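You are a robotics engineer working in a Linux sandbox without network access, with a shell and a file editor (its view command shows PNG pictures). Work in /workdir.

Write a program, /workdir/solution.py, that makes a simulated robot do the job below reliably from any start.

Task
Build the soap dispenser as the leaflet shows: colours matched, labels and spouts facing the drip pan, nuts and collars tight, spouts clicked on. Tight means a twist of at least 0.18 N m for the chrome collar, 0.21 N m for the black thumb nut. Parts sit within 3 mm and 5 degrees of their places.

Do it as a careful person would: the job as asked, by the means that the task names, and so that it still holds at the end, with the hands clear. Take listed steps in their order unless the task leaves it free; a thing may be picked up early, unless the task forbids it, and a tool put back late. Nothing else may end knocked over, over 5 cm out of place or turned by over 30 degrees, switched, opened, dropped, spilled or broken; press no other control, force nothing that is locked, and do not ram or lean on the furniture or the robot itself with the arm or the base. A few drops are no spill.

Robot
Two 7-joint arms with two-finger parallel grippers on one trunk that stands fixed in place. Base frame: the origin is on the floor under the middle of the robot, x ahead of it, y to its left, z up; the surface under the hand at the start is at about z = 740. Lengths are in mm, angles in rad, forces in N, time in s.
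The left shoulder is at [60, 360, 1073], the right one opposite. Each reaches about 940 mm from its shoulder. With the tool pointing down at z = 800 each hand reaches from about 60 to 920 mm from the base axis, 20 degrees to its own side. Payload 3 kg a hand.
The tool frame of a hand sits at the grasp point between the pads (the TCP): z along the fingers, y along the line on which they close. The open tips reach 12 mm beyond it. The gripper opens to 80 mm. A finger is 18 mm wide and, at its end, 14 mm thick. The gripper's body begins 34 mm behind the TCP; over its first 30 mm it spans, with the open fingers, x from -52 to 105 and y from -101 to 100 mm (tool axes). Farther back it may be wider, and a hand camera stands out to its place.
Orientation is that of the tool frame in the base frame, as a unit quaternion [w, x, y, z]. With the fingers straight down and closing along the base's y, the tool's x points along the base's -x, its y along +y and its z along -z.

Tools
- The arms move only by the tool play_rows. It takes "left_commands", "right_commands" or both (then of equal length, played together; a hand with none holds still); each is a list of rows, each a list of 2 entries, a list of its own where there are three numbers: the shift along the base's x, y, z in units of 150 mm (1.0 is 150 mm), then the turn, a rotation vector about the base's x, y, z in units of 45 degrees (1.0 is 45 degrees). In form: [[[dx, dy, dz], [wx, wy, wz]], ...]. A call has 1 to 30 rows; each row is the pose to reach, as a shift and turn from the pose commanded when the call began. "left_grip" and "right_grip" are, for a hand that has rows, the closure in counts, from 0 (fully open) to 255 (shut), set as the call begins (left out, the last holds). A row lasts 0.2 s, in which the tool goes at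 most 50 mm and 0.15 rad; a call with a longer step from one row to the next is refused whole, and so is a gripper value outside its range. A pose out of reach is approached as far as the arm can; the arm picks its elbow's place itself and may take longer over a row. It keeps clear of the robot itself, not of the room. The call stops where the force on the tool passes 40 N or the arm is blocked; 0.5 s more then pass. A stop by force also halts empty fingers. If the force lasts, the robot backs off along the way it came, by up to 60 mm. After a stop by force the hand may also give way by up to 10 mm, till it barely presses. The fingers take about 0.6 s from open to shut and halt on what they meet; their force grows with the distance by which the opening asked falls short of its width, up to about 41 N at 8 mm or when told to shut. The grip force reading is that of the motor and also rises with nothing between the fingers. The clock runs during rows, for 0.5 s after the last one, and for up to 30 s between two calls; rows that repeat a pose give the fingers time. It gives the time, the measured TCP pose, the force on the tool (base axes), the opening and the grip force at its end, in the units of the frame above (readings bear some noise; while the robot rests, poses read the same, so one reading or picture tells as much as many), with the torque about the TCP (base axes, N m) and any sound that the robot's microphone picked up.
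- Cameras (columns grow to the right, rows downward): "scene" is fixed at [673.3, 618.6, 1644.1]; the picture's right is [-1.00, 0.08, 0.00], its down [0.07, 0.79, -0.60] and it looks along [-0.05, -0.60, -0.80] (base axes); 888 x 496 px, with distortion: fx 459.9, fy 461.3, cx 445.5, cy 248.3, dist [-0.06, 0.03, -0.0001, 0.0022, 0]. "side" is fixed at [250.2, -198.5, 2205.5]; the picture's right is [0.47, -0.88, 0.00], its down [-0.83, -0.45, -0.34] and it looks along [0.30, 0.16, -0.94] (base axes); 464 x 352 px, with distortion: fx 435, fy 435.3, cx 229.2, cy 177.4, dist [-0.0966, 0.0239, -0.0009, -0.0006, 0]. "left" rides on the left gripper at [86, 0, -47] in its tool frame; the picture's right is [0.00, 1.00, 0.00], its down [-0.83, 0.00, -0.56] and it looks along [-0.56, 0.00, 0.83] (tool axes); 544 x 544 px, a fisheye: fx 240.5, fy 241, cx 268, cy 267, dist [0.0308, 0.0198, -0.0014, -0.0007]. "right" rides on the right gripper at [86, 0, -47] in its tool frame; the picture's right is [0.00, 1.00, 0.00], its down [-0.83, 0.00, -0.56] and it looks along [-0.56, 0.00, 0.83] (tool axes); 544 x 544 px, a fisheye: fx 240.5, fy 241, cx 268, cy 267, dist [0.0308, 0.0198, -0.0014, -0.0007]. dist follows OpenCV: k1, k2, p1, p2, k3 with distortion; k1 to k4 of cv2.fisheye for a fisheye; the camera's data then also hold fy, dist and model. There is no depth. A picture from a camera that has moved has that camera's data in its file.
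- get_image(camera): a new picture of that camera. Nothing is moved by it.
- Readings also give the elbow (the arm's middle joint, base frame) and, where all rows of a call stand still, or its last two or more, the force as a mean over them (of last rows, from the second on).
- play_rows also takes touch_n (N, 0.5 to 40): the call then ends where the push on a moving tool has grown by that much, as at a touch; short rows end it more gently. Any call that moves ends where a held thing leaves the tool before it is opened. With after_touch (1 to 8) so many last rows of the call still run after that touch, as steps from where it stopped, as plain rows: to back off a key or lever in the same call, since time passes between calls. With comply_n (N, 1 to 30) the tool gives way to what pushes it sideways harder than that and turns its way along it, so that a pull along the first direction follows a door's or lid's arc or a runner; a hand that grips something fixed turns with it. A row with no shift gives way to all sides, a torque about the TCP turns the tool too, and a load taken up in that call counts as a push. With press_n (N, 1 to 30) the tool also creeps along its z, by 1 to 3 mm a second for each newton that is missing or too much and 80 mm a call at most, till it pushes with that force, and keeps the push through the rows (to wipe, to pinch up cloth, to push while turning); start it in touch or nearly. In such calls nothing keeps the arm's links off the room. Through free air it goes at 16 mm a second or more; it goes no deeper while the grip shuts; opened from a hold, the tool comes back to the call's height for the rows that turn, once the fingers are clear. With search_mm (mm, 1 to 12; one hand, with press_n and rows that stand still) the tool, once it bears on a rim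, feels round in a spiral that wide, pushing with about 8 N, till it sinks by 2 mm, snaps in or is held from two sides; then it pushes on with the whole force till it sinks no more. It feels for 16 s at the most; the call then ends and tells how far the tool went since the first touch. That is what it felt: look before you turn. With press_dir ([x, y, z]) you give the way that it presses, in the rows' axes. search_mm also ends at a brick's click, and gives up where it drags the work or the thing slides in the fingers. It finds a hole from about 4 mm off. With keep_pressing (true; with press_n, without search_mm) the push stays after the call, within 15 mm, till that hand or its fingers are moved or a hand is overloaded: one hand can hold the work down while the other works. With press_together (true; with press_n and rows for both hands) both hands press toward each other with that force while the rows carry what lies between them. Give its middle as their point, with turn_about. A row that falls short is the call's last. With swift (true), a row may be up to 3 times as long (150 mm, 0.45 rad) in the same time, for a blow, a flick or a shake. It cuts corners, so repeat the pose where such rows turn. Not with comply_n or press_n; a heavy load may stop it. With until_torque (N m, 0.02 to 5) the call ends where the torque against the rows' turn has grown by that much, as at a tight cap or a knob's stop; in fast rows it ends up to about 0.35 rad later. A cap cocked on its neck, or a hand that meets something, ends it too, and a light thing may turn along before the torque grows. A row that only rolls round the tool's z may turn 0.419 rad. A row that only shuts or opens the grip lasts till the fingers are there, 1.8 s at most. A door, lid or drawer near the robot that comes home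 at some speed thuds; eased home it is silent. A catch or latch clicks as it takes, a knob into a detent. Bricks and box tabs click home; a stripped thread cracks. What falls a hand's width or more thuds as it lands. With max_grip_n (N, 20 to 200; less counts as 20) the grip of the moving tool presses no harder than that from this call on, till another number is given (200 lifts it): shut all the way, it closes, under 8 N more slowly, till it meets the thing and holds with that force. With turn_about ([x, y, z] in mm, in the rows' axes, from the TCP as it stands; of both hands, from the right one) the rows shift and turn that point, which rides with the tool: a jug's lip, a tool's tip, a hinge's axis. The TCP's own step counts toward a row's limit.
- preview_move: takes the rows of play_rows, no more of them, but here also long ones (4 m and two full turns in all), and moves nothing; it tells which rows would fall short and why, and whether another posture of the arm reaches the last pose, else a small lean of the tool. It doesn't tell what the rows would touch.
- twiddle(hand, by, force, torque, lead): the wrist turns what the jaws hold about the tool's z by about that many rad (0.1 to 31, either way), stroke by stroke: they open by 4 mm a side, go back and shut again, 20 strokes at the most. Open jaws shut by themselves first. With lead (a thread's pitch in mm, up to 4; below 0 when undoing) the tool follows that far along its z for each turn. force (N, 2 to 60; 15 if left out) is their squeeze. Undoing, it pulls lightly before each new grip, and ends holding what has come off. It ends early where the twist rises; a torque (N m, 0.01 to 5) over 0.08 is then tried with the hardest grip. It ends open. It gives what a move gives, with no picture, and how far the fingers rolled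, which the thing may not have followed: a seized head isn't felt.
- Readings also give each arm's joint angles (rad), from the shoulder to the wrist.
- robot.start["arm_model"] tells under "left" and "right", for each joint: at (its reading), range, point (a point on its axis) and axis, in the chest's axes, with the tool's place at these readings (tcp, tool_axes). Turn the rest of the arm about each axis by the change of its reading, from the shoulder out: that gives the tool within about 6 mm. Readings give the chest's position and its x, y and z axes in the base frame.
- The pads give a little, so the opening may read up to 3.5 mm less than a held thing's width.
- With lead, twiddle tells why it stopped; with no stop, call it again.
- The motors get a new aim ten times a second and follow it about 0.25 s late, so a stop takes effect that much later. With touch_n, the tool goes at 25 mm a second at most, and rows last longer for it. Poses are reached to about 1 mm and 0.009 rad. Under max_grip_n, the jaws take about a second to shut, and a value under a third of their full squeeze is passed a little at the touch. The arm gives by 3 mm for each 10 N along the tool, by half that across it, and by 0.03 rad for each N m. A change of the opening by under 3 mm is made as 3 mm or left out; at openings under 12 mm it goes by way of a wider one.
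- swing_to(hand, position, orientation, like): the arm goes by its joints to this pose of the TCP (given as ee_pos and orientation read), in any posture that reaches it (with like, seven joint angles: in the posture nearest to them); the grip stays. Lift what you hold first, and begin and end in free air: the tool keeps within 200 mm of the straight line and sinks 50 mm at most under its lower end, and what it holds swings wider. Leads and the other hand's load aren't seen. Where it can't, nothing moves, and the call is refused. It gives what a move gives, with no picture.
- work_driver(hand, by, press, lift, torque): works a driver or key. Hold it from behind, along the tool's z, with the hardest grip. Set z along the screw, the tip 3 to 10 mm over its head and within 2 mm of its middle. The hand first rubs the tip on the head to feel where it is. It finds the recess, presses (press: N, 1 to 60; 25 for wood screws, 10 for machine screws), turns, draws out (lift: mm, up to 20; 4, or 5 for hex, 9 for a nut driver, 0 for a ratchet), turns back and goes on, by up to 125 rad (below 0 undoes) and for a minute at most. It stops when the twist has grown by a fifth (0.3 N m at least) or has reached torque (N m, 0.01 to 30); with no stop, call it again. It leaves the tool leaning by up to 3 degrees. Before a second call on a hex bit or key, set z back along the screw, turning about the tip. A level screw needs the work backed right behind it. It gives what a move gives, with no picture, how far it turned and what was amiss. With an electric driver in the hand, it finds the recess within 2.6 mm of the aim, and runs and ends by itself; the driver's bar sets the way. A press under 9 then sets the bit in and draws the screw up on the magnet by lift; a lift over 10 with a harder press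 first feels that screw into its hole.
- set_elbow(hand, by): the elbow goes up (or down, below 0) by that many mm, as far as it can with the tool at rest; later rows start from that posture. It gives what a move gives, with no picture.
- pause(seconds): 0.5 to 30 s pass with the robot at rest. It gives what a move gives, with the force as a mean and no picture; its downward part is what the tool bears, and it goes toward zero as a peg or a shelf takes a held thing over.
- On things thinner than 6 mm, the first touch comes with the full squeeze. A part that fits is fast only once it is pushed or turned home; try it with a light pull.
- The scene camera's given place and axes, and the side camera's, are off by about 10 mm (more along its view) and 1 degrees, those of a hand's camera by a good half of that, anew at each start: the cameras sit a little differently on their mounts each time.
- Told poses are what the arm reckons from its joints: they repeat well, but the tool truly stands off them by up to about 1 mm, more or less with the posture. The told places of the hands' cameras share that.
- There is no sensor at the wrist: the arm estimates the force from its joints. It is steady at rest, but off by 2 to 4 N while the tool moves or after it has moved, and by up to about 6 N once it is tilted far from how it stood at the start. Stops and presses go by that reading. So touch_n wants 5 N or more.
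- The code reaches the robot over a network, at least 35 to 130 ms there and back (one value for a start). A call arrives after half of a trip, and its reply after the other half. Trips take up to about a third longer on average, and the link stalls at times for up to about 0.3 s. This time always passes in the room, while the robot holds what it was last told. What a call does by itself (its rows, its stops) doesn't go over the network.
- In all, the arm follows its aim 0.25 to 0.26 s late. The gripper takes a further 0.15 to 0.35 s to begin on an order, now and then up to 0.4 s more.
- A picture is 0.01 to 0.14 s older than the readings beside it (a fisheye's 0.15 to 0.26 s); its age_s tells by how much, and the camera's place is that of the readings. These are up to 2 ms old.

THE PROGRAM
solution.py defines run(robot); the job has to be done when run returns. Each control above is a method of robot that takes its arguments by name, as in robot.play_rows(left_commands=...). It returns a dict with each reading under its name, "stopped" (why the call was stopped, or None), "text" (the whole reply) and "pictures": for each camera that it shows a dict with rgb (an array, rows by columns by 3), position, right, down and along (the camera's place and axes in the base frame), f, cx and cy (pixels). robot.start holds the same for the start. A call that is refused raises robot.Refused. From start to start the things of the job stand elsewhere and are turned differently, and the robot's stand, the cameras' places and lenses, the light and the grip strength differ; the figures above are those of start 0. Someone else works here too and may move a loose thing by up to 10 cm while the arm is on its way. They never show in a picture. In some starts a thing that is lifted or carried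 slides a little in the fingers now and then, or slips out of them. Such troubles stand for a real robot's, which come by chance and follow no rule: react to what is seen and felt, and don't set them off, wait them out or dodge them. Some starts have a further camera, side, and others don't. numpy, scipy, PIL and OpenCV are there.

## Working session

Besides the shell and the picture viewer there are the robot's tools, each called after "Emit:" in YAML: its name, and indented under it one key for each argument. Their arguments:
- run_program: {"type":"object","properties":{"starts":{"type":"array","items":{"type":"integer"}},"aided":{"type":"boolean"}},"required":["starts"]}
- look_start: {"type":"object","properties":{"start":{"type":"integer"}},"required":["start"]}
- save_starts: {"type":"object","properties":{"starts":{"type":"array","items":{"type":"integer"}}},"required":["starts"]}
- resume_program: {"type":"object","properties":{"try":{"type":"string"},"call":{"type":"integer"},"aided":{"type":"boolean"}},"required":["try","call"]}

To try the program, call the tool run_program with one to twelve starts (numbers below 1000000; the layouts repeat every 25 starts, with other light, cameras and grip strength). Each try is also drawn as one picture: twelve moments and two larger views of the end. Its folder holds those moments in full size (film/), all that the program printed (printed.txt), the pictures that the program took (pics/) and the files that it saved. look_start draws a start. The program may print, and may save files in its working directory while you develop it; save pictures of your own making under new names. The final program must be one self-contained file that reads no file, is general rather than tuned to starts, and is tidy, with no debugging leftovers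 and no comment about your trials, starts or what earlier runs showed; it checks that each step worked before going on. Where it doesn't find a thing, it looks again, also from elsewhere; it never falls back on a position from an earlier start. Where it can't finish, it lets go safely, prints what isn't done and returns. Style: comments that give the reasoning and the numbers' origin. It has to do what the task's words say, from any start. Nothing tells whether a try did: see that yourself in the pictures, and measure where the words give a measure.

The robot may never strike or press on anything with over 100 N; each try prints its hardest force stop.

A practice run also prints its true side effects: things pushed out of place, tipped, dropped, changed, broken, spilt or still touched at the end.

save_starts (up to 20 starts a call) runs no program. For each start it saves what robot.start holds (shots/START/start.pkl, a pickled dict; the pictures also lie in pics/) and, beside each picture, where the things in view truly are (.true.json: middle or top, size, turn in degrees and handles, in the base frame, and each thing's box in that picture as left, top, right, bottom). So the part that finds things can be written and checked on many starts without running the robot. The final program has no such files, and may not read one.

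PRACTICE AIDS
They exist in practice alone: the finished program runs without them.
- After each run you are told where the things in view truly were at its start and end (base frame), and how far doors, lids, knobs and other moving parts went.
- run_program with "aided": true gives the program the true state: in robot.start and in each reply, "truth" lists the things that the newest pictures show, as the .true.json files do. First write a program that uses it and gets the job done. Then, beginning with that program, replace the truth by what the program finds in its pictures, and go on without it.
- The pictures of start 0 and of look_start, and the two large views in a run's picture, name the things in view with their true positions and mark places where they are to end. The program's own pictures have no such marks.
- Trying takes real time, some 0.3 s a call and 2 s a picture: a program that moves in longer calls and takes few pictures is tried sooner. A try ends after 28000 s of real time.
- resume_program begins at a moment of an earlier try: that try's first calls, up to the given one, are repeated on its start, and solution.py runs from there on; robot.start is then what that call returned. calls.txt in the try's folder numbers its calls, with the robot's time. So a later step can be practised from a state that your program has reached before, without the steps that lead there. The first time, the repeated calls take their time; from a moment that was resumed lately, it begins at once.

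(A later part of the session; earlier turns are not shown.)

```bash
cd /workdir && cat src/40_arm.py src/55_scout.py
```

```text
# --------------------------------------------------------------------------------------------
# The arms.
# --------------------------------------------------------------------------------------------

DOWN = turn(Y, 180)          # fingers straight down, the camera on the robot's side
ROW_MM, ROW_DEG, ROWS = 48.0, 8.3, 30      # a little under play_rows' 50 mm and 0.15 rad


def tool_at(position, yaw=0.0, pointing=-Z):
    """A tool pose: turned by yaw about the vertical, then leaned to point the given way."""
    return shift(position) @ swing(-Z, pointing) @ turn(Z, yaw) @ DOWN


def leaning(degrees, towards):
    """The direction that leans from straight down by so much, towards the given heading."""
    a, b = np.radians([degrees, towards])
    return np.array([np.sin(a) * np.cos(b), np.sin(a) * np.sin(b), -np.cos(a)])


def between(A, B, step=ROW_MM, angle=ROW_DEG):
    """Poses on the straight way from A (left out) to B."""
    distance, degrees = apart(A, B)
    n = max(1, int(np.ceil(max(distance / step, degrees / angle))))
    way = np.r_[B[:3, 3] - A[:3, 3], rotation_vector(B @ inverse(A))]
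    return [about(A[:3, 3], screw(way * k / n)) @ A for k in range(1, n + 1)]


class Arm:
    """One arm: what it can reach, and its moves. All arms share the latest readings."""

    # From arm_model: shoulder to elbow and elbow to wrist, the wrist's offset from the tool's
    # axis, how far behind the TCP that is, and the forearm's slant against its own joint axis.
    UPPER, FORE, OFFSET, BEHIND, SLANT = 326.6, 392.8, 88.0, 207.0, 12.1

    def __init__(self, robot, readings, name, model):
        self.robot, self.readings, self.name = robot, readings, name
        self.side = 1 if name == "left" else -1
        self.shoulder = np.add(readings["chest position"], model["point"][1])
        self.last_joint = np.array(model["range"][6])
        self.camera = Camera()
        self.view = None                   # its camera's latest picture
        self.part = self.hold = None       # what it holds, and that part's pose in the tool's frame
        self.width = 0.0                   # of that part, between the pads

    def read(self, key):
        return self.readings[f"{self.name}_{key}"]

    @property
    def told(self):
        w, *v = self.read("orientation")
        return pose(self.read("ee_pos"), Rotation.from_quat([*v, w]).as_matrix())

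    @property
    def pose(self):
        return self.camera.drift @ self.told

    @property
    def gap(self):
        return self.read("finger_gap")

    @property
    def holding(self):
        """The opening may read 3.5 mm under a held thing's width; empty jaws shut to 0."""
        return max(self.width - 4.5, 0.8) < self.gap < self.width + 2.5 and self.read("finger_force") > 8

    def twist(self, T):
        """The tool's yaw against the arm's own plane, which the last joint has to make up."""
        x, z = T[..., :3, 0], T[..., :3, 2]
        level = x - (x[..., 2:] / (z[..., 2:] - 1.000001)) * (z - Z)
        out = T[..., :3, 3] - self.BEHIND * z - self.shoulder
        degrees = np.degrees(np.arctan2(-level[..., 1], -level[..., 0]) - np.arctan2(out[..., 1], out[..., 0]))
        middle = self.side * np.degrees(self.last_joint.mean())
        return middle + wrap(degrees - middle)

    def posture(self, T):
        """For tool poses: mm of reach to spare, degrees to spare at the wrist, the wrist's place."""
        z = T[..., :3, 2]
        out = T[..., :3, 3] - self.BEHIND * z - self.shoulder
        across = out - z * (out * z).sum(-1, keepdims=True)
        wrist = out - self.OFFSET * unit(across)
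        span = np.linalg.norm(wrist, axis=-1)
        spare = self.UPPER + self.FORE - span
        cosine = (span ** 2 + self.FORE ** 2 - self.UPPER ** 2) / (2 * span * self.FORE)
        forearm = np.degrees(np.arcsin(wrist[..., 2] / span) - np.arccos(np.clip(cosine, -1, 1))) - self.SLANT
        pitch = np.degrees(np.arctan2(z[..., 2], (z * unit(out * [1, 1, 0])).sum(-1)))
        pitch = np.where(pitch > 0, pitch - 360, pitch)
        lean = np.degrees(np.arccos(np.clip(-z[..., 2], -1, 1)))
        # A lean is partly made by the forearm's roll, which uses up some of the last joint's range.
        half = np.degrees(np.ptp(self.last_joint)) / 2
        roll = half - np.abs(self.twist(T) - self.side * np.degrees(self.last_joint.mean())) - 0.3 * lean
        # The sixth joint lets the tool point up to 33 degrees beyond the forearm.
        return spare, np.minimum(roll, 33 - (pitch - forearm)), wrist + self.shoulder

    def reaches(self, T, spare=3.5):
        """Within 15 degrees of a joint's end the arm starts to give up position for turn."""
        length, degrees, _ = self.posture(T)
        return (length >= spare) & (degrees >= 15)

    def drawn_in(self, T, spare=3.5):
        """The pose, moved towards the shoulder as far as it takes to bring it within reach."""
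        for _ in range(3):
            T = shift(unit((self.shoulder - T[:3, 3]) * [1, 1, 0]) * max(spare - self.posture(T)[0], 0)) @ T
        return T

    def sweep(self, A, B):
        """Poses from A (left out) to B through free air: the long way round where the wrist needs
        it, and drawn in towards the shoulder where the straight way is out of reach."""
        twists = self.twist(A), self.twist(B)
        n = max(1, np.linalg.norm(B[:3, 3] - A[:3, 3]) / ROW_MM, abs(twists[1] - twists[0]) / 20,
                angle_between(A[:3, 2], B[:3, 2]) / 10)
        share = np.linspace(0, 1, 4 * int(np.ceil(n)) + 1)
        wanted = min(12, self.posture(A)[0], self.posture(B)[0])
        fine = [A]
        for s in share[1:-1]:
            T = tool_at(A[:3, 3] * (1 - s) + B[:3, 3] * s, 0, A[:3, 2] * (1 - s) + B[:3, 2] * s)
            fine.append(self.drawn_in(T @ turn(Z, self.twist(T) - twists[0] * (1 - s) - twists[1] * s), wanted))
        return self.pace(fine + [B])

    @staticmethod
    def pace(fine):
        """Rows as long as are allowed, evenly along a finely given way."""
        steps = [apart(A, B) for A, B in zip(fine, fine[1:])]
        time = np.cumsum([0] + [max(d / ROW_MM, a / ROW_DEG, 1e-9) for d, a in steps])
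        rows = []
        for t in np.linspace(0, time[-1], int(np.ceil(time[-1])) + 1)[1:]:
            k = min(np.searchsorted(time, t), len(time) - 1)
            A, B = fine[k - 1], fine[k]
            way = np.r_[B[:3, 3] - A[:3, 3], rotation_vector(B @ inverse(A))]
            rows.append(about(A[:3, 3], screw(way * (t - time[k - 1]) / (time[k] - time[k - 1]))) @ A)
        return rows

    def play(self, poses, gap=None, **options):
        """Go through the poses. Returns why the arm stopped, or None. The rows are reckoned from the
        measured pose, which takes out what the arm fell short by; under load its aim stays ahead."""
        origin, heard = self.pose, []
        for first in range(0, len(poses), ROWS):
            batch = poses[first:first + ROWS]
            rows = [[((T[:3, 3] - origin[:3, 3]) / 150).tolist(),
                     (rotation_vector(T @ inverse(origin)) / (np.pi / 4)).tolist()] for T in batch]
            if gap is not None:
                options[self.name + "_grip"] = int(round(255 * (1 - gap / 80)))
            reply = self.robot.play_rows(**{self.name + "_commands": rows}, **options)
            heard.append(reply.get("heard") or "")
            self.readings.update(reply, heard=" ".join(heard))
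            if reply["stopped"]:
                return reply["stopped"]
            origin = batch[-1]
        return None

    def line(self, T, step=ROW_MM, rest=0, **options):
        return self.play(between(self.pose, T, step) + [T] * rest, **options)

    def roll(self, degrees, step, pitch, **options):
        """Turn clockwise about the vertical, sinking with a thread. No error in the pose is taken
        out: against a part that is held, that would drag the base along."""
        start, angles = self.pose, np.linspace(0, degrees, int(np.ceil(abs(degrees) / step)) + 1)[1:]
        return self.play([shift(0, 0, -pitch * a / 360) @ about(start[:3, 3], turn(Z, -a)) @ start for a in angles], **options)

    def grip(self, gap, **options):
        return self.play([self.pose], gap=gap, **options)

    def feel(self):
        """Press down and feel round in a spiral. Returns whether what is held sank into its place."""
        return "sank" in (self.play([self.pose] * 3, press_n=8, search_mm=3, press_dir=[0, 0, -1]) or "")

    @property
    def skew(self):
        """How far the upper arm is rolled (rad). posture() takes the elbow to be straight up, at 0."""
        return abs(self.read("joint angles")[2])

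    def straighten(self):
        """Bring the elbow back up; the arm's own choice lets it wander off in the course of many moves."""
        pose = dict(position=self.read("ee_pos"), orientation=self.read("orientation"))
        self.readings.update(self.robot.swing_to(hand=self.name, like=[-0.6, 0.1, 0, 2.1, 0, 1, -0.6], **pose))


# --------------------------------------------------------------------------------------------
# Getting about, and looking for things.
# --------------------------------------------------------------------------------------------

HIGH = TABLE + 160           # an empty hand travels with its tips over a flask, wherever that is put


class Trouble(Exception):
    """A step did not go as it should. The message tells what was seen or felt."""


class Slip(Trouble):
    def __init__(self):
        super().__init__("it slipped out of the fingers")


class Missing(Trouble):
    """A part was looked for everywhere in vain."""


class Scout:
    """Moves the hands through free air, and keeps the world up to date with their cameras."""

    # For the left hand, from the mat's middle: x, y, height, yaw, lean and its heading. The right
    # hand does the same mirrored. Together they see each spot of the table from several sides.
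    SURVEY = ((-75, 130, 212, 0, 0, 0), (-35, 70, 202, -10, 22, 0), (-65, 400, 222, 20, 0, 0),
              (-15, 330, 222, 70, 12, 90), (5, 330, 227, -90, 0, 0), (-75, 130, 187, -90, 25, -90),
              (-65, 220, 197, -140, 22, 90), (15, 190, 237, -180, 0, 0))

    def __init__(self, robot):
        self.robot, self.readings, self.world = robot, dict(robot.start), World()
        self.arms = [Arm(robot, self.readings, name, robot.start["arm_model"][name]) for name in ("left", "right")]
        self.planner = Planner(self.world, self.arms)
        self.surveys = 0

    def travel(self, arm, T, gap=None, rest=0):
        if self.world.mat.T is None:
            rows = arm.sweep(arm.pose, T)
        elif arm.part:
            # A load is carried low, unless something whose place isn't known may be in its way.
            load = place(arm.hold, arm.part.kind.skin[::len(arm.part.kind.skin) // 200 + 1])
            hanging = -(load @ T[2, :3]).min()
            rows = self.planner.route(arm, T, load, HIGH - 30 + hanging if self.missing() else 0)
        else:
            rows = self.planner.route(arm, T, lowest=HIGH)
        stopped = arm.play(rows + [T] * rest, gap)
        if arm.part and not arm.holding:
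            raise Slip()
        if apart(arm.pose, T)[0] > 5:
            raise Trouble(f"the {arm.name} hand did not get there ({stopped})")

    def park(self, arm):
        """Out of the other arm's way, and clear of the table and the wall."""
        T = tool_at((470, arm.side * 430, 1020))
        if self.world.mat.T is not None:
            T = tool_at((520, 670 if arm.side > 0 else self.world.mat.T[1, 3] - 470, 1030))
        if max(apart(arm.pose, T)) > 5:
            self.travel(arm, T)
        if arm.skew > 0.35:
            arm.straighten()

    def look(self, arm, T=None, gap=None):
        """A picture from where the hand is, or from a pose. A picture is up to 0.26 s old, so the
        hand rests for two rows first."""
        if T is not None:
            self.park(self.arms[arm is self.arms[0]])
            if arm.skew > 0.8 and not arm.part and arm.pose[2, 2] < -0.98:
                self.park(arm)
            self.travel(arm, T, gap, rest=2)
        arm.view = View(self.robot.get_image(camera=arm.name)["pictures"][arm.name], arm.camera, arm.told, arm.gap)
        return arm.view

    def survey(self):
        """Pictures of the whole table; each time from somewhat other places."""
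        views, (dx, dy, spin) = [], ((0, 0, 0), (-40, -60, 25), (25, 50, -25))[self.surveys % 3]
        self.surveys += 1
        for arm in self.arms:
            for x, y, z, yaw, lean, towards in self.SURVEY:
                T = tool_at(place(self.world.mat.T, (x + dx, arm.side * (y + dy), z)), arm.side * (yaw + spin), leaning(lean, arm.side * towards))
                T = arm.drawn_in(T, 12)
                if arm.reaches(T):
                    views.append(self.look(arm, T, 80))
        return views

    def missing(self):
        return [part for part in self.world.parts
                if part.T is None and part not in (self.world.leaflet, *(arm.part for arm in self.arms))]

    def search_table(self, views, strict=1.0):
        x, y, _ = self.world.mat.T[:3, 3]
        self.world.search(self.missing(), views, (x - 203, y - 570), (x + 262, y + 570), strict)
        self.find_labels(views)

    def find_labels(self, views):
        for part in self.world.known():
            if part.faces is not None:
                self.world.find_label(part, views)

    def begin(self):
        """Find the mat, learn from it how the cameras sit, and find the kit."""
        world, views = self.world, []
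        for x, y, z in ((470, 430, 1020), (560, 250, 1080), (620, 400, 1080)):
            views += [self.look(arm, tool_at((x, arm.side * y, z))) for arm in self.arms]
            if world.find_mat(views) > 0.25:
                break
            world.mat.T = None
        else:
            raise Trouble("the mat is not to be seen")
        views, mat, base, bar = self.survey(), world.mat, world.base, world.bar
        calibrate(views, [mat], lambda thing: Solids(), (30, 20, 12, 8, 5, 4), "teal")
        calibrate(views, [mat], lambda thing: Solids(), (5, 4, 3, 3, 2))
        # The kit comes with the base in the mat's middle and with the bar, the tiles and the pumps
        # in their holders. That is tried first; what isn't seen there is searched for like the rest.
        base.T, bar.T = mat.T @ shift(35, 0, 12), world.holders(bar)[0]
        others = lambda thing: world.solids(thing)
        calibrate(views, [mat, base, bar], others, (5, 4, 4, 3, 3, 2.5, 2, 2))
        for arm in self.arms:
            centre_on_pads(arm.camera, views)
        calibrate(views, [mat, base, bar], others, (4, 3, 2.5, 2, 2), mounts=False)
        world.find_leaflet(views)
        for part in (base, bar, *world.tiles, *world.pumps):
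            for T in world.holders(part) if part.T is None else [part.T]:
                near = world.best_views(part, T, views)
                evidence, T = world.refine(part, T, near, FLAT) if near else (0, T)
                part.T = None
                if evidence > part.kind.seen:
                    part.find(T, near)
                    break
        self.search_table(views)

    def look_round(self, points, count, heights, normals=None, without=None):
        """Pictures of the points from different sides, with the TCP at any of the heights."""
        world, centre, choices = self.world, points.mean(0), []
        others, relief = world.solids(without), world.relief()
        for arm in self.arms:
            tools = np.array([arm.drawn_in(tool_at((*centre[:2], z), yaw) @ shift(back, 0, 0), 10)
                              for yaw in range(0, 360, 30) for z in heights for back in (0, 45)])
            room = np.isfinite(self.planner.cost(arm, raised(tools, -15), 70, 90, 15, relief))
            for T in tools[room]:
                view = arm.view.moved(T)
                sight = view.eye - points
                square_on = 1 if normals is None else np.maximum((unit(sight) * normals).sum(1) - 0.25, 0)
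                worth = (view.sees(points) & ~others.hide(points, view.eye, 2)) * square_on / (sight ** 2).sum(1)
                if worth.any():
                    choices.append([worth, unit(view.eye - centre), arm, T])
        if not choices:
            raise Trouble("no camera can get a view of it")
        chosen, need = [], np.ones(len(points))
        while choices and len(chosen) < count:
            # What has been seen matters less from then on, and a change of arms takes time.
            best = max(choices, key=lambda c: c[0] @ need * (1 if any(c[2] is d[2] for d in chosen) else 0.7))
            chosen.append(best)
            need[best[0] > 0] *= 0.5
            choices = [c for c in choices if angle_between(c[1], best[1]) > 28]
        return [self.look(arm, T, 80) for _, _, arm, T in sorted(chosen, key=lambda c: (c[2] is not chosen[0][2], c[2].twist(c[3])))]

    def review(self, point):
        """Look at all that is within reach of a drop or of someone's 10 cm from a point. What is
        no longer where it was is searched for there, with all else that is missing."""
        world = self.world
        spots = np.array([(point[0] + x, point[1] + y, 0) for x in range(-120, 121, 40) for y in range(-120, 121, 40)], float)
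        spots[:, 2] = world.relief().at(spots) + 8
        views = self.look_round(spots[spots[:, 2] > TABLE], 5, (HIGH, HIGH + 45))
        self.confirm([part for part in world.known() if np.linalg.norm((part.middle - point)[:2]) < 120 + part.kind.radius], views)
        world.search([part for part in self.missing() if part.last is not None], views, point[:2] - 200, point[:2] + 200)
        self.find_labels(views)

    def confirm(self, parts, views):
        """Fit parts anew. Those count as lost whose place is well in view and bears no sign of them."""
        world = self.world
        if world.base in parts and world.base.placed:
            evidence, T = world.refine_base(views)
            if evidence > world.base.kind.seen and world.base.off(T) > 1.5:
                world.move(world.base, T)
        for part in parts:
            near = world.best_views(part, part.T, views)
            if near and part not in (world.base, world.leaflet) and not world.locked(part):
                evidence, T = world.refine(part, part.T, near, SNUG if part.placed else FLAT)
                if evidence > part.kind.seen:
                    if not part.placed and part.off(T) > 2:
                        part.T, part.views, part.inspected = T, near, False
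                elif evidence < (0.4 if part.placed else 0.8) * part.kind.seen and world.witness(part, T, near)[1] > 30:
                    part.lose()

    def measure_hosts(self, part):
        """Measure from several sides where the base stands, and the part on it that this one goes on."""
        world, base = self.world, self.world.base
        points = place(base.T, base.shape.edges[::10, :3])
        views = self.look_round(np.vstack([points, place(part.seat, part.shape.edges[::10, :3])]), 4, (HIGH, HIGH + 45), without=base)
        evidence, T = world.refine_base(views)
        if evidence < base.kind.seen:
            # What stands on the base is left out of the search for it, and then moved with it.
            views = self.survey()
            with world.supposing({other: None for other in world.known() if other.placed}):
                world.search([base], views, points.mean(0)[:2] - 280, points.mean(0)[:2] + 280)
                T = base.T
            if T is None:
                raise Missing("the base is nowhere to be seen")
        world.move(base, T)
        if part.host is not base:
            world.move(part.host, world.refine(part.host, part.host.T, views, SNUG)[1])

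    def find(self, part):
        """Look for a lost part: first round the place where it was, then twice over the whole table.
        In the end a fainter sign of it will do, as it is looked at closely before it is touched."""
        if part.T is None and part.last is not None:
            self.review(place(part.last, part.kind.middle))
        for strict in (1.0, 0.75):
            if part.T is None:
                self.search_table(self.survey(), strict)
        if part.T is None:
            raise Missing("it is nowhere to be seen")

    def close_ups(self, part):
        top = place(part.T, part.kind.skin)[:, 2].max()
        return self.look_round(place(part.T, part.shape.edges[::len(part.shape.edges) // 20 + 1, :3]), 3,
                               top + np.array([45, 80, 120, 160]), without=part)

    def inspect(self, part, views=None):
        """How a part leans or lies is only told well enough from close by."""
        views, middle, wide = views or self.close_ups(part), part.middle, 45 + part.kind.radius
        part.last, part.T = part.T, None
        self.world.search([part], views, middle[:2] - wide, middle[:2] + wide, 0.85)
        if part.T is None:
            part.ghosts.append(middle)
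            part.lose()
            raise Trouble("it is not where it was")
        part.inspected = len(views) > 1
        self.find_labels(views)

    def look_at_face(self, part, face):
        """A picture of the place where the label is if the part has this pose."""
        points = place(face, part.kind.label.reshape(-1, 3)[::4])
        return self.look_round(points, 1, points[:, 2].mean() + np.array([40, 80, 125]), -face[:3, 0], part)

    def look_for_label(self, part):
        """Look at the places that have not been seen well, until the label is found."""
        for face in part.T @ part.kind.likes:
            k = np.abs(part.T @ part.kind.likes - face).sum((1, 2)).argmin()      # the pose turns as more is seen
            if part.faces is not None and part.faces[k, 1] < 0.15:
                self.find_labels(self.look_at_face(part, face))
```

```bash
cd /workdir && cat src/34_world.py
```

```text
# --------------------------------------------------------------------------------------------
# The robot's picture of the bench: which part is where.
# --------------------------------------------------------------------------------------------

# Doubts for fit(), in mm and degrees along and about x, y and z.
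FLAT = (6, 6, 0.1, 0.05, 0.05, 8)          # it lies flat and may only have slid
FREE = (6, 6, 4, 6, 6, 8)
SNUG = (1.2, 1.2, 0.3, 0.3, 0.3, 1.5)      # it sits in its place, which leaves it a little play
CLOSE_UP = (9, 7, 5, 4, 3, 2, 1.5)         # reaches for fit(), in pixels, when the camera is near


class Part:
    def __init__(self, kind, colour=None, y=0.0):
        self.kind, self.shape, self.y = KINDS[kind], KINDS[kind].shape, y
        self.tone = colour or self.kind.tone
        self.name = f"{colour} {kind}" if colour else kind
        self.T = None                      # its pose; None while that isn't known
        self.last = None                   # where it was last known to be
        self.host = self.on_host = None    # the part that it goes on, and its place in that one's frame
        self.fitted = False                # whether the hand felt it go into its place
        self.placed = self.tight = False   # whether it was seen there, and is screwed or clicked fast
        self.thread = THREADS[kind].sink if kind in THREADS else 0.0
        self.turned = 0.0                  # how far it has been screwed on
        self.retried = False               # whether its place has been measured anew
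        self.misses = []                   # tool poses with which something went wrong
        self.ghosts = []                   # places where the fingers did not find it
        self.lose()

    def lose(self):
        self.last, self.T, self.placed = self.last if self.T is None else self.T, None, False
        self.views = []                    # the pictures that its pose is from
        self.inspected = False             # whether those were taken from close by, from several sides
        # Until its label is found: for each place where that may be, what was seen there.
        self.faces = None if self.kind.label is None else np.zeros((4, 2))

    def find(self, T, views):
        """Of the poses with the same outline, the one is taken that is turned least from the last."""
        self.T, self.views = min(T @ self.kind.likes, key=lambda like: 0 if self.last is None else apart(like, self.last)[1]), views

    def off(self, T):
        """By how much a pose differs from the part's own, where that is most."""
        return np.linalg.norm(place(T, self.kind.skin) - place(self.T, self.kind.skin), axis=1).max()

    @property
    def done(self):
        return self.placed and (self.tight or not self.thread)

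    @property
    def seat(self):
        """Its place; until it is tight, on top of its thread."""
        host = self.host.T if self.host.placed else self.host.seat
        if self.host.kind.name == "flask":                       # it may stand a little askew in its pocket
            host = pose(host[:3, 3], self.host.seat[:3, :3])
        return host @ self.on_host @ shift(0, 0, 0 if self.tight else self.thread)

    @property
    def sits(self):
        """Whether it is in its place as nearly as pictures tell; a thread may still be undone."""
        seat, fold = self.seat, self.kind.fold
        x, y, z = place(inverse(seat), self.T[:3, 3])
        yaw = wrap(fold * heading((inverse(seat) @ self.T)[:3, 0])) / max(fold, 1)
        return self.upright and np.hypot(x, y) < 2.5 and -2.5 - self.thread * (not self.tight) < z < 2.5 and abs(yaw) < 4 and self.faces is None

    @property
    def upright(self):
        return self.T[2, 2] > np.cos(np.radians(4))

    @property
    def middle(self):
        return place(self.T, self.kind.middle)

    @property
    def solids(self):
        return self.shape.solids.at(self.T)


class World:
    def __init__(self):
        self.mat = types.SimpleNamespace(shape=mat_shape(), T=None)
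        self.bench = bench_shape().solids
        self.leaflet, self.base, self.pan, self.grid, self.bar = map(Part, ("leaflet", "base", "pan", "grid", "bar"))
        self.tiles, self.flasks, self.spouts = ([Part(kind, colour, y) for colour, y in POCKETS.items()]
                                                for kind in ("tile", "flask", "spout"))
        self.pumps, self.collars = ([Part(kind) for _ in POCKETS] for kind in ("pump", "collar"))
        self.nuts = [Part("nut"), Part("nut")]
        # In the order in which they are looked for: what is easy to tell comes first.
        self.parts = [self.base, self.bar, self.leaflet, *self.tiles, *self.pumps, *self.flasks, self.pan,
                      self.grid, *self.spouts, *self.nuts, *self.collars]
        self.reliefs = {}

    def known(self, *without):
        return [part for part in self.parts if part.T is not None and part not in without]

    def solids(self, *without):
        return sum((part.solids for part in self.known(*without)), self.bench.at(self.mat.T))

    @contextlib.contextmanager
    def supposing(self, poses):
        """For a while, take parts to be at other poses, or (None) not to be there at all."""
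        before = {part: part.T for part in poses}
        for part in poses:
            part.T = poses[part]
        yield
        for part in poses:
            part.T = before[part]

    def loose(self, *without):
        return [part for part in self.known(self.leaflet, *without) if not part.placed]

    def holders(self, part):
        """The part's poses in the free holders for its kind."""
        poses = [self.mat.T @ shift(at) for at in HOLDERS.get(part.kind.name, ())]
        return [T for T in poses if all(np.linalg.norm(other.middle - place(T, part.kind.middle)) > 25 for other in self.known(part))]

    def locked(self, part):
        """Whether a part is held fast by a thread or a click, its own or that of a part over it."""
        over = {"flask": self.nuts, "bar": self.nuts, "pump": [collar for collar in self.collars if collar.host is part.host]}
        return any(other.tight for other in over.get(part.kind.name, [part]))

    def relief(self, *without):
        """The relief of all that is known; that of the bench and the last one made are kept."""
        key = b"".join(part.T.tobytes() for part in self.known(*without))
        if self.reliefs.get("key") != key:
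            if self.reliefs.get("mat") is not self.mat.T:
                self.reliefs.update(mat=self.mat.T, bench=Relief(self.bench.at(self.mat.T)).z)
            loose = sum((part.solids for part in self.known(*without)), Solids())
            self.reliefs.update(key=key, all=Relief(loose, self.reliefs["bench"]))
        return self.reliefs["all"]

    def ground(self, *without):
        """The height on which a thing may rest at given points: the relief without its thin walls."""
        level = cv2.morphologyEx(self.relief(*without).z, cv2.MORPH_OPEN, np.ones((11, 11)))
        return Relief(Solids(), np.maximum(level, TABLE)).at

    def best_views(self, part, T, views, count=6):
        """The views that show a part at this pose largest."""
        others, points = self.solids(part), place(T, part.shape.edges[::len(part.shape.edges) // 12 + 1, :3])
        worth = [(view.sees(points) & ~others.hide(points, view.eye, -1)).mean()
                 / np.linalg.norm(points.mean(0) - view.eye) ** 2 for view in views]
        return [views[k] for k in np.argsort(worth)[::-1][:count] if worth[k] > 0.1 * max(worth)]

    def witness(self, part, T, views):
        """From 0 for no sign of a part at this pose to 1 for every edge in its place; and how much
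        of its edges is in view, in points as seen from 200 mm."""
        others = self.solids(part)
        agreement, weight = np.sum([(0, 0)] + [view.evidence(part.shape, T, others, part.tone) for view in views], axis=0)
        return agreement / (weight + 3), weight

    def evidence(self, part, T, views):
        return self.witness(part, T, views)[0]

    def refine(self, part, T, views, doubt, reaches=(5, 4, 3, 2, 1.5), axes=np.eye(3)):
        """Fit a part from a guess some mm off. Gives (evidence, pose)."""
        others = self.solids(part)
        if part.tone in HUES and doubt[0] > 3:                   # the edge of a colour is found from farther off
            T = fit(part.shape, T, views, others, doubt, pose(place(T, part.kind.middle), axes), (14, 10, 7), part.tone)
        T = fit(part.shape, T, views, others, doubt, pose(place(T, part.kind.middle), axes), reaches)
        return self.evidence(part, T, views), T

    def refine_swivelled(self, part, T, *arguments):
        """The same for a part that was in hand. A spout may have swivelled on its round body by more
        than one fit can follow its thin arm."""
        turns = range(-9, 10, 3) if part in self.spouts else (0,)
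        return max((self.refine(part, T @ turn(Z, degrees), *arguments) for degrees in turns), key=lambda result: result[0])

    def move(self, part, T):
        """Note that a part has moved, with all that sits on it."""
        for other in self.known():
            if other.placed and other.host is part:
                self.move(other, T @ inverse(part.T) @ other.T)
        part.T = T

    def refine_base(self, views):
        """Fit the base together with all that sits on it, which hides much of it. Gives (evidence, pose)."""
        whole, placed = Shape(), [part for part in self.known() if part.placed]
        for part in placed:
            whole.join(part.shape, inverse(self.base.T) @ part.T)
        others = self.solids(*placed)
        T = fit(whole, self.base.T, views, others, FLAT, reaches=CLOSE_UP)
        agreement, weight = np.sum([view.evidence(whole, T, others) for view in views], axis=0)
        return agreement / (weight + 3), T

    def label_shares(self, part, views):
        """For each place where a part's label may be: how much of it was seen bare, and at all."""
        shares, others = np.zeros((4, 2)), self.solids(part)
        for (k, face), view in itertools.product(enumerate(part.T @ part.kind.likes), views):
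            points = place(face, part.kind.label)
            sight = view.eye - points.mean((0, 1))
            square_on, uv, points = -face[:3, 0] @ unit(sight), view.project(points), points.reshape(-1, 3)
            weight = (view.sees(points) & ~others.hide(points, view.eye, 3)) * square_on * 200 ** 2 / (sight @ sight)
            if part.kind.name == "flask" and square_on > 0.25:
                shares[k] += np.mean(weight * sample(view.tones[part.tone], uv).ravel() / 255), weight.mean()
            elif part.kind.name == "tile" and weight.min() > 0.9:                # only close-ups show its letters
                # White letters make the colour's paleness go up and down along the row: by 0.045 or
                # more, against 0.02 on a bare face.
                rgb = sample(view.image, uv).mean(0)
                paleness = rgb.min(1) / (rgb.max(1) + 1)
                rough = np.std(paleness - ndimage.gaussian_filter1d(paleness, 3))
                shares[k] += weight.mean() * np.array([np.exp(-(rough / 0.027) ** 2), 1])
        return shares

    def find_label(self, part, views):
        """Turn a part's pose to put the label where it is likeliest. That is sure once the label is
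        seen, or three of its four places are seen bare."""
        likes = part.kind.likes
        bare, weight = (faces := part.faces + self.label_shares(part, views)).T
        # A label shows under a sixth of the flask's colour; a bare face, even with glare, over a quarter.
        share = np.where(weight > 0.08, bare / (weight + 1e-9), 0.23)
        turned = np.array([apart(part.T @ like, part.T if part.last is None else part.last)[1] for like in likes])
        best = likes[np.argmin(share + 1e-5 * turned)]
        part.T, part.faces = part.T @ best, faces[[np.abs(likes - best @ like).sum((1, 2)).argmin() for like in likes]]
        if share.min() < 0.2 or (share > 0.26).sum() == 3:
            part.faces = None

    def examine(self, part, T, views, ground):
        """Fit a part as lying flat and, on uneven ground, also as leaning. Gives (evidence, pose)."""
        skin, middle = place(T, part.kind.skin), place(T, part.kind.middle)
        heights = ground(middle + (skin - middle) * 1.2)
        heights = heights[heights < skin[:, 2].min() + 25]
        if not len(heights):
            return 0.0, T
        results = [self.refine_resting(part, shift(0, 0, z - skin[:, 2].min()) @ T, views, ground, FLAT)
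                   for z in {np.percentile(heights, share, method="nearest") for share in (30, 70)}]
        if np.ptp(heights) > 3:
            results.append(self.refine_resting(part, settle(part.kind, T, ground), views, ground))
        if part.last is not None and (self.relief(part).at(skin) - ground(skin)).max() > 3:      # it fell on thin walls
            results.append(self.refine_resting(part, settle(part.kind, T, self.relief(part).at), views, ground))
        return max(results, key=lambda result: result[0])

    def refine_resting(self, part, T, views, ground, doubt=FREE):
        """Fit a part that has to end on the ground, neither over nor in it, and leaning by under 50
        degrees. A fit that is free in all six ways has to do a little better than a flat one."""
        evidence, T = self.refine(part, T, views, doubt)
        skin = place(T, part.kind.skin)
        floating = np.percentile(skin[:, 2] - self.relief(part).at(skin, 1), 1)
        sunk = np.percentile(ground(skin, -3) - skin[:, 2], 98)
        toppled = part.kind.nearest_rest(T)[2, :3] @ T[2, :3] < 0.64
        return evidence - 0.02 * (doubt is FREE) - 0.03 * max(floating - 2, 0) - 0.08 * max(sunk - 2, 0) - toppled, T

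    def polish(self, part, evidence, T, views, ground):
        """A fit can catch on the wrong edges: try again from around it while that helps."""
        for _ in range(3):
            rest = part.kind.nearest_rest(T)
            R, middle = T @ inverse(rest), place(T, part.kind.middle)
            along, across = np.ptp(place(rest, part.kind.skin), axis=0)[:2] / 12 + 4
            hops = [shift(k * along, 0, 0) for k in (1, -1)] + [shift(0, k * across, 0) for k in (1, -1)]
            if part.kind.looks or rest[2, 2] < 0.9:
                hops += [turn(Z, k * min(25, 800 / part.kind.radius)) for k in (1, -1)]
            level = shift(middle) @ swing(R[:3, 2], Z) @ pose(axes=R[:3, :3])
            results = [self.examine(part, level @ hop @ pose(axes=rest[:3, :3]) @ shift(-part.kind.middle), views, ground)
                       for hop in hops]
            if R[2, 2] < 0.99:
                results += [self.refine_resting(part, about(middle, turn(axis, k)) @ T, views, ground)
                            for axis in (X, Y) for k in (0, 10, -10)]
            best = max(results, key=lambda result: result[0])
            if best[0] < evidence + 0.015:
                break
            evidence, T = best
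        return evidence, T

    def caught(self, part, views):
        """Fits for a part that was last over a holder or its own place: in it, or caught on top of it."""
        entry = part.kind.entry
        for T in self.holders(part) + ([part.seat] if part.host and part.host.placed else []):
            if np.linalg.norm((T - part.last)[:2, 3]) < 100 and (near := self.best_views(part, T, views)):
                for height, doubt in ((0, FLAT), (0, FREE), (entry / 2, FREE), (entry, FREE)):
                    evidence, fitted = self.refine(part, raised(T, height), near, doubt)
                    # An empty place has some edges like the part's own, so it takes more to count.
                    yield evidence - 0.05 - 0.03 * (doubt is FREE), fitted, near

    def search(self, parts, views, low, high, strict=1.0):
        """Look for lost parts between two corners (x, y); those that are found get their pose."""
        ground = self.ground()
        flat = Layers(views, low, high, ground)
        # A part that leans on a step has its foot on the lower ground beside it.
        lowest = lambda cells: ndimage.minimum_filter(ground(cells), 29)
        stepped = Layers(views, low, high, lowest)
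        by_a_step = np.ptp([f(flat.cells[..., 2], 15) for f in (ndimage.minimum_filter, ndimage.maximum_filter)], axis=0) > 3
        for part in parts:
            kind, results = part.kind, []

            def merit(result):
                evidence, T, _ = result
                return evidence - 0.06 * sum(np.linalg.norm(place(T, kind.middle) - ghost) < 8 for ghost in part.ghosts)

            def consider(layers, rest, count, fitter, allowed=True):
                span = 360 if rest[2, 2] ** 2 < 0.99 else 360 / kind.looks if kind.looks else 1
                # The turn between two tries moves the part's end by under two cells.
                yaws = np.arange(0, span, min(200 / kind.radius, 12))
                seeds = [seed for seed in layers.find(part.shape, rest, yaws, part.tone, 14, allowed)
                         if not self.collides(part, seed[1], 0.12)]
                for score, T in seeds[:count]:
                    near = self.best_views(part, T, views)
                    if near and score > 0.4 * seeds[0][0]:
                        evidence, T = fitter(part, T, near, ground)
                        if not self.collides(part, T):
                            # It is likeliest upright, and not on top of something else.
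                            perched = place(T, kind.skin)[:, 2].min() > TABLE + MAT + 3
                            results.append((evidence - 0.03 * (1 - T[2, 2]) - 0.12 * perched * (part.last is None), T, near))
                results.sort(key=merit, reverse=True)

            if part.last is not None and (near := self.best_views(part, part.last, views)):
                evidence, T = self.refine_resting(part, part.last, near, ground)
                results += [] if self.collides(part, T) else [(evidence, T, near)]
            for rest in kind.unheld:
                consider(flat, rest, 4 if rest[2, 2] > 0.9 else 2, self.examine)
            if not results or merit(results[0]) < kind.seen + 0.15:
                if kind.radius < 45:
                    for degrees, axis in itertools.product((22, 44, 66), (X, -X, Y, -Y) if kind.looks else (X,)):
                        consider(stepped, kind.resting(turn(axis, degrees)), 2, self.refine_resting, by_a_step)
                else:                      # a long part may bridge two things as high as the base
                    consider(flat, raised(kind.unheld[0], 12), 2, self.examine)
            if results and results[0][0] > 0.5 * kind.seen:
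                results[0] = *self.polish(part, *results[0], ground), results[0][2]
            if part.last is not None:
                results += self.caught(part, views)
            if results and merit(best := max(results, key=merit)) > strict * kind.seen:
                part.find(*best[1:])

    def collides(self, part, T, share=0.04):
        """Whether more than a share of a part at this pose would be inside others, or it is off the table."""
        bench = self.bench.at(self.mat.T)
        others = sum((other.solids for other in self.known(part)), bench.only(slice(2, None)))
        skin = place(T, part.kind.skin[::len(part.kind.skin) // 150 + 1])
        on_table = bench.only([0]).distance(np.r_[skin.mean(0)[:2], TABLE - 1][None])[0] < 0
        distance = others.distance(skin)
        middles = np.reshape([other.middle for other in self.known(part)], (-1, 3))
        swallows = (part.shape.solids.at(T).distance(middles) < -4).any()
        return not on_table or swallows or (distance < -1).mean() > share or (distance < 1).mean() > 0.4 + share

    def find_mat(self, views):
        """Roughly, as the place where a teal rectangle of its size fits best. Gives how well, up to 1."""
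        cells = np.stack(np.meshgrid(np.arange(350, 1250, 5.0), np.arange(-950, 950, 5.0), [TABLE + MAT], indexing="ij"), -1)[:, :, 0]
        teal, total = np.zeros((2, *cells.shape[:2]), np.float32)
        for view in views:
            weight = view.sees(cells.reshape(-1, 3), 4).reshape(total.shape) * (400 / np.linalg.norm(cells - view.eye, axis=-1)) ** 4
            teal, total = teal + weight * sample(view.tones["teal"], view.project(cells)) / 255, total + weight
        teal, best = (teal / (total + 0.003)).astype(np.float32), 0
        patch = np.stack(np.meshgrid(*[np.arange(-460, 461, 5.0)] * 2, [-1], indexing="ij"), -1).reshape(-1, 3)
        for yaw in range(-15, 16, 3):
            distance = self.mat.shape.solids.at(turn(Z, yaw)).distance(patch).reshape(185, 185)
            # Teal counts most just inside the rim, and against it just outside.
            pattern = np.where(distance < 0, 1 + 2 * (distance > -25), -3 * (distance < 25))
            score = cv2.filter2D(teal, -1, (pattern / pattern[distance < 0].sum()).astype(np.float32), borderType=cv2.BORDER_CONSTANT)
            if score.max() > best:
                best, self.mat.T = score.max(), shift(cells.reshape(-1, 3)[score.argmax()]) @ turn(Z, yaw)
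        return best

    def find_leaflet(self, views):
        """Its print, slid down the slope to the table, falls on the line of its foot."""
        behind = place(self.mat.T, (260, 0, 80))
        views = [view for view in views if np.linalg.norm(view.project(behind) - view.centre) < 190]
        x, y, z = place(inverse(self.mat.T), triangulate(views)).T
        foot = x - (z + MAT) / np.tan(np.radians(60))
        keep = (foot > 150) & (foot < 300) & (z > 10) & (np.abs(y) < 400)
        if keep.sum() > 20:
            slope, at_middle = siegelslopes(foot[keep], y[keep])
            middle = np.percentile(y[keep & (np.abs(foot - slope * y - at_middle) < 4)], [1, 99]).mean()
            self.leaflet.T = self.mat.T @ shift(at_middle + slope * middle, middle, -MAT) @ turn(Z, -np.degrees(np.arctan(slope)))


def settle(kind, T, ground):
    """Let a part down onto uneven ground: tip it, with its top kept in place, while its middle sinks."""
    skin = kind.skin[::len(kind.skin) // 400 + 1]
    top = place(T, kind.middle)
    top[2] = place(T, skin)[:, 2].max()
    for limit in (0.15, 0.15, 0.08, 0.03):
        points = place(T, skin)
        arm, room = points - points.mean(0), points[:, 2] - ground(points)
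        keep = room > -12                  # what is higher than that stands beside it, not under it
        if not keep.any():
            break
        sink, *tip = linprog([1, 0, 0], -np.c_[room * 0 + 1, arm[:, 1], -arm[:, 0]][keep], room[keep],
                             bounds=[(None, None), (-limit, limit), (-limit, limit)]).x
        T = about(np.r_[top[:2], points[:, 2].mean()] if limit < 0.1 else top, screw(np.r_[0, 0, 0, tip, 0])) @ T
        T = shift(0, 0, points[:, 2].mean() + sink - place(T, skin)[:, 2].mean()) @ T
    return T
```

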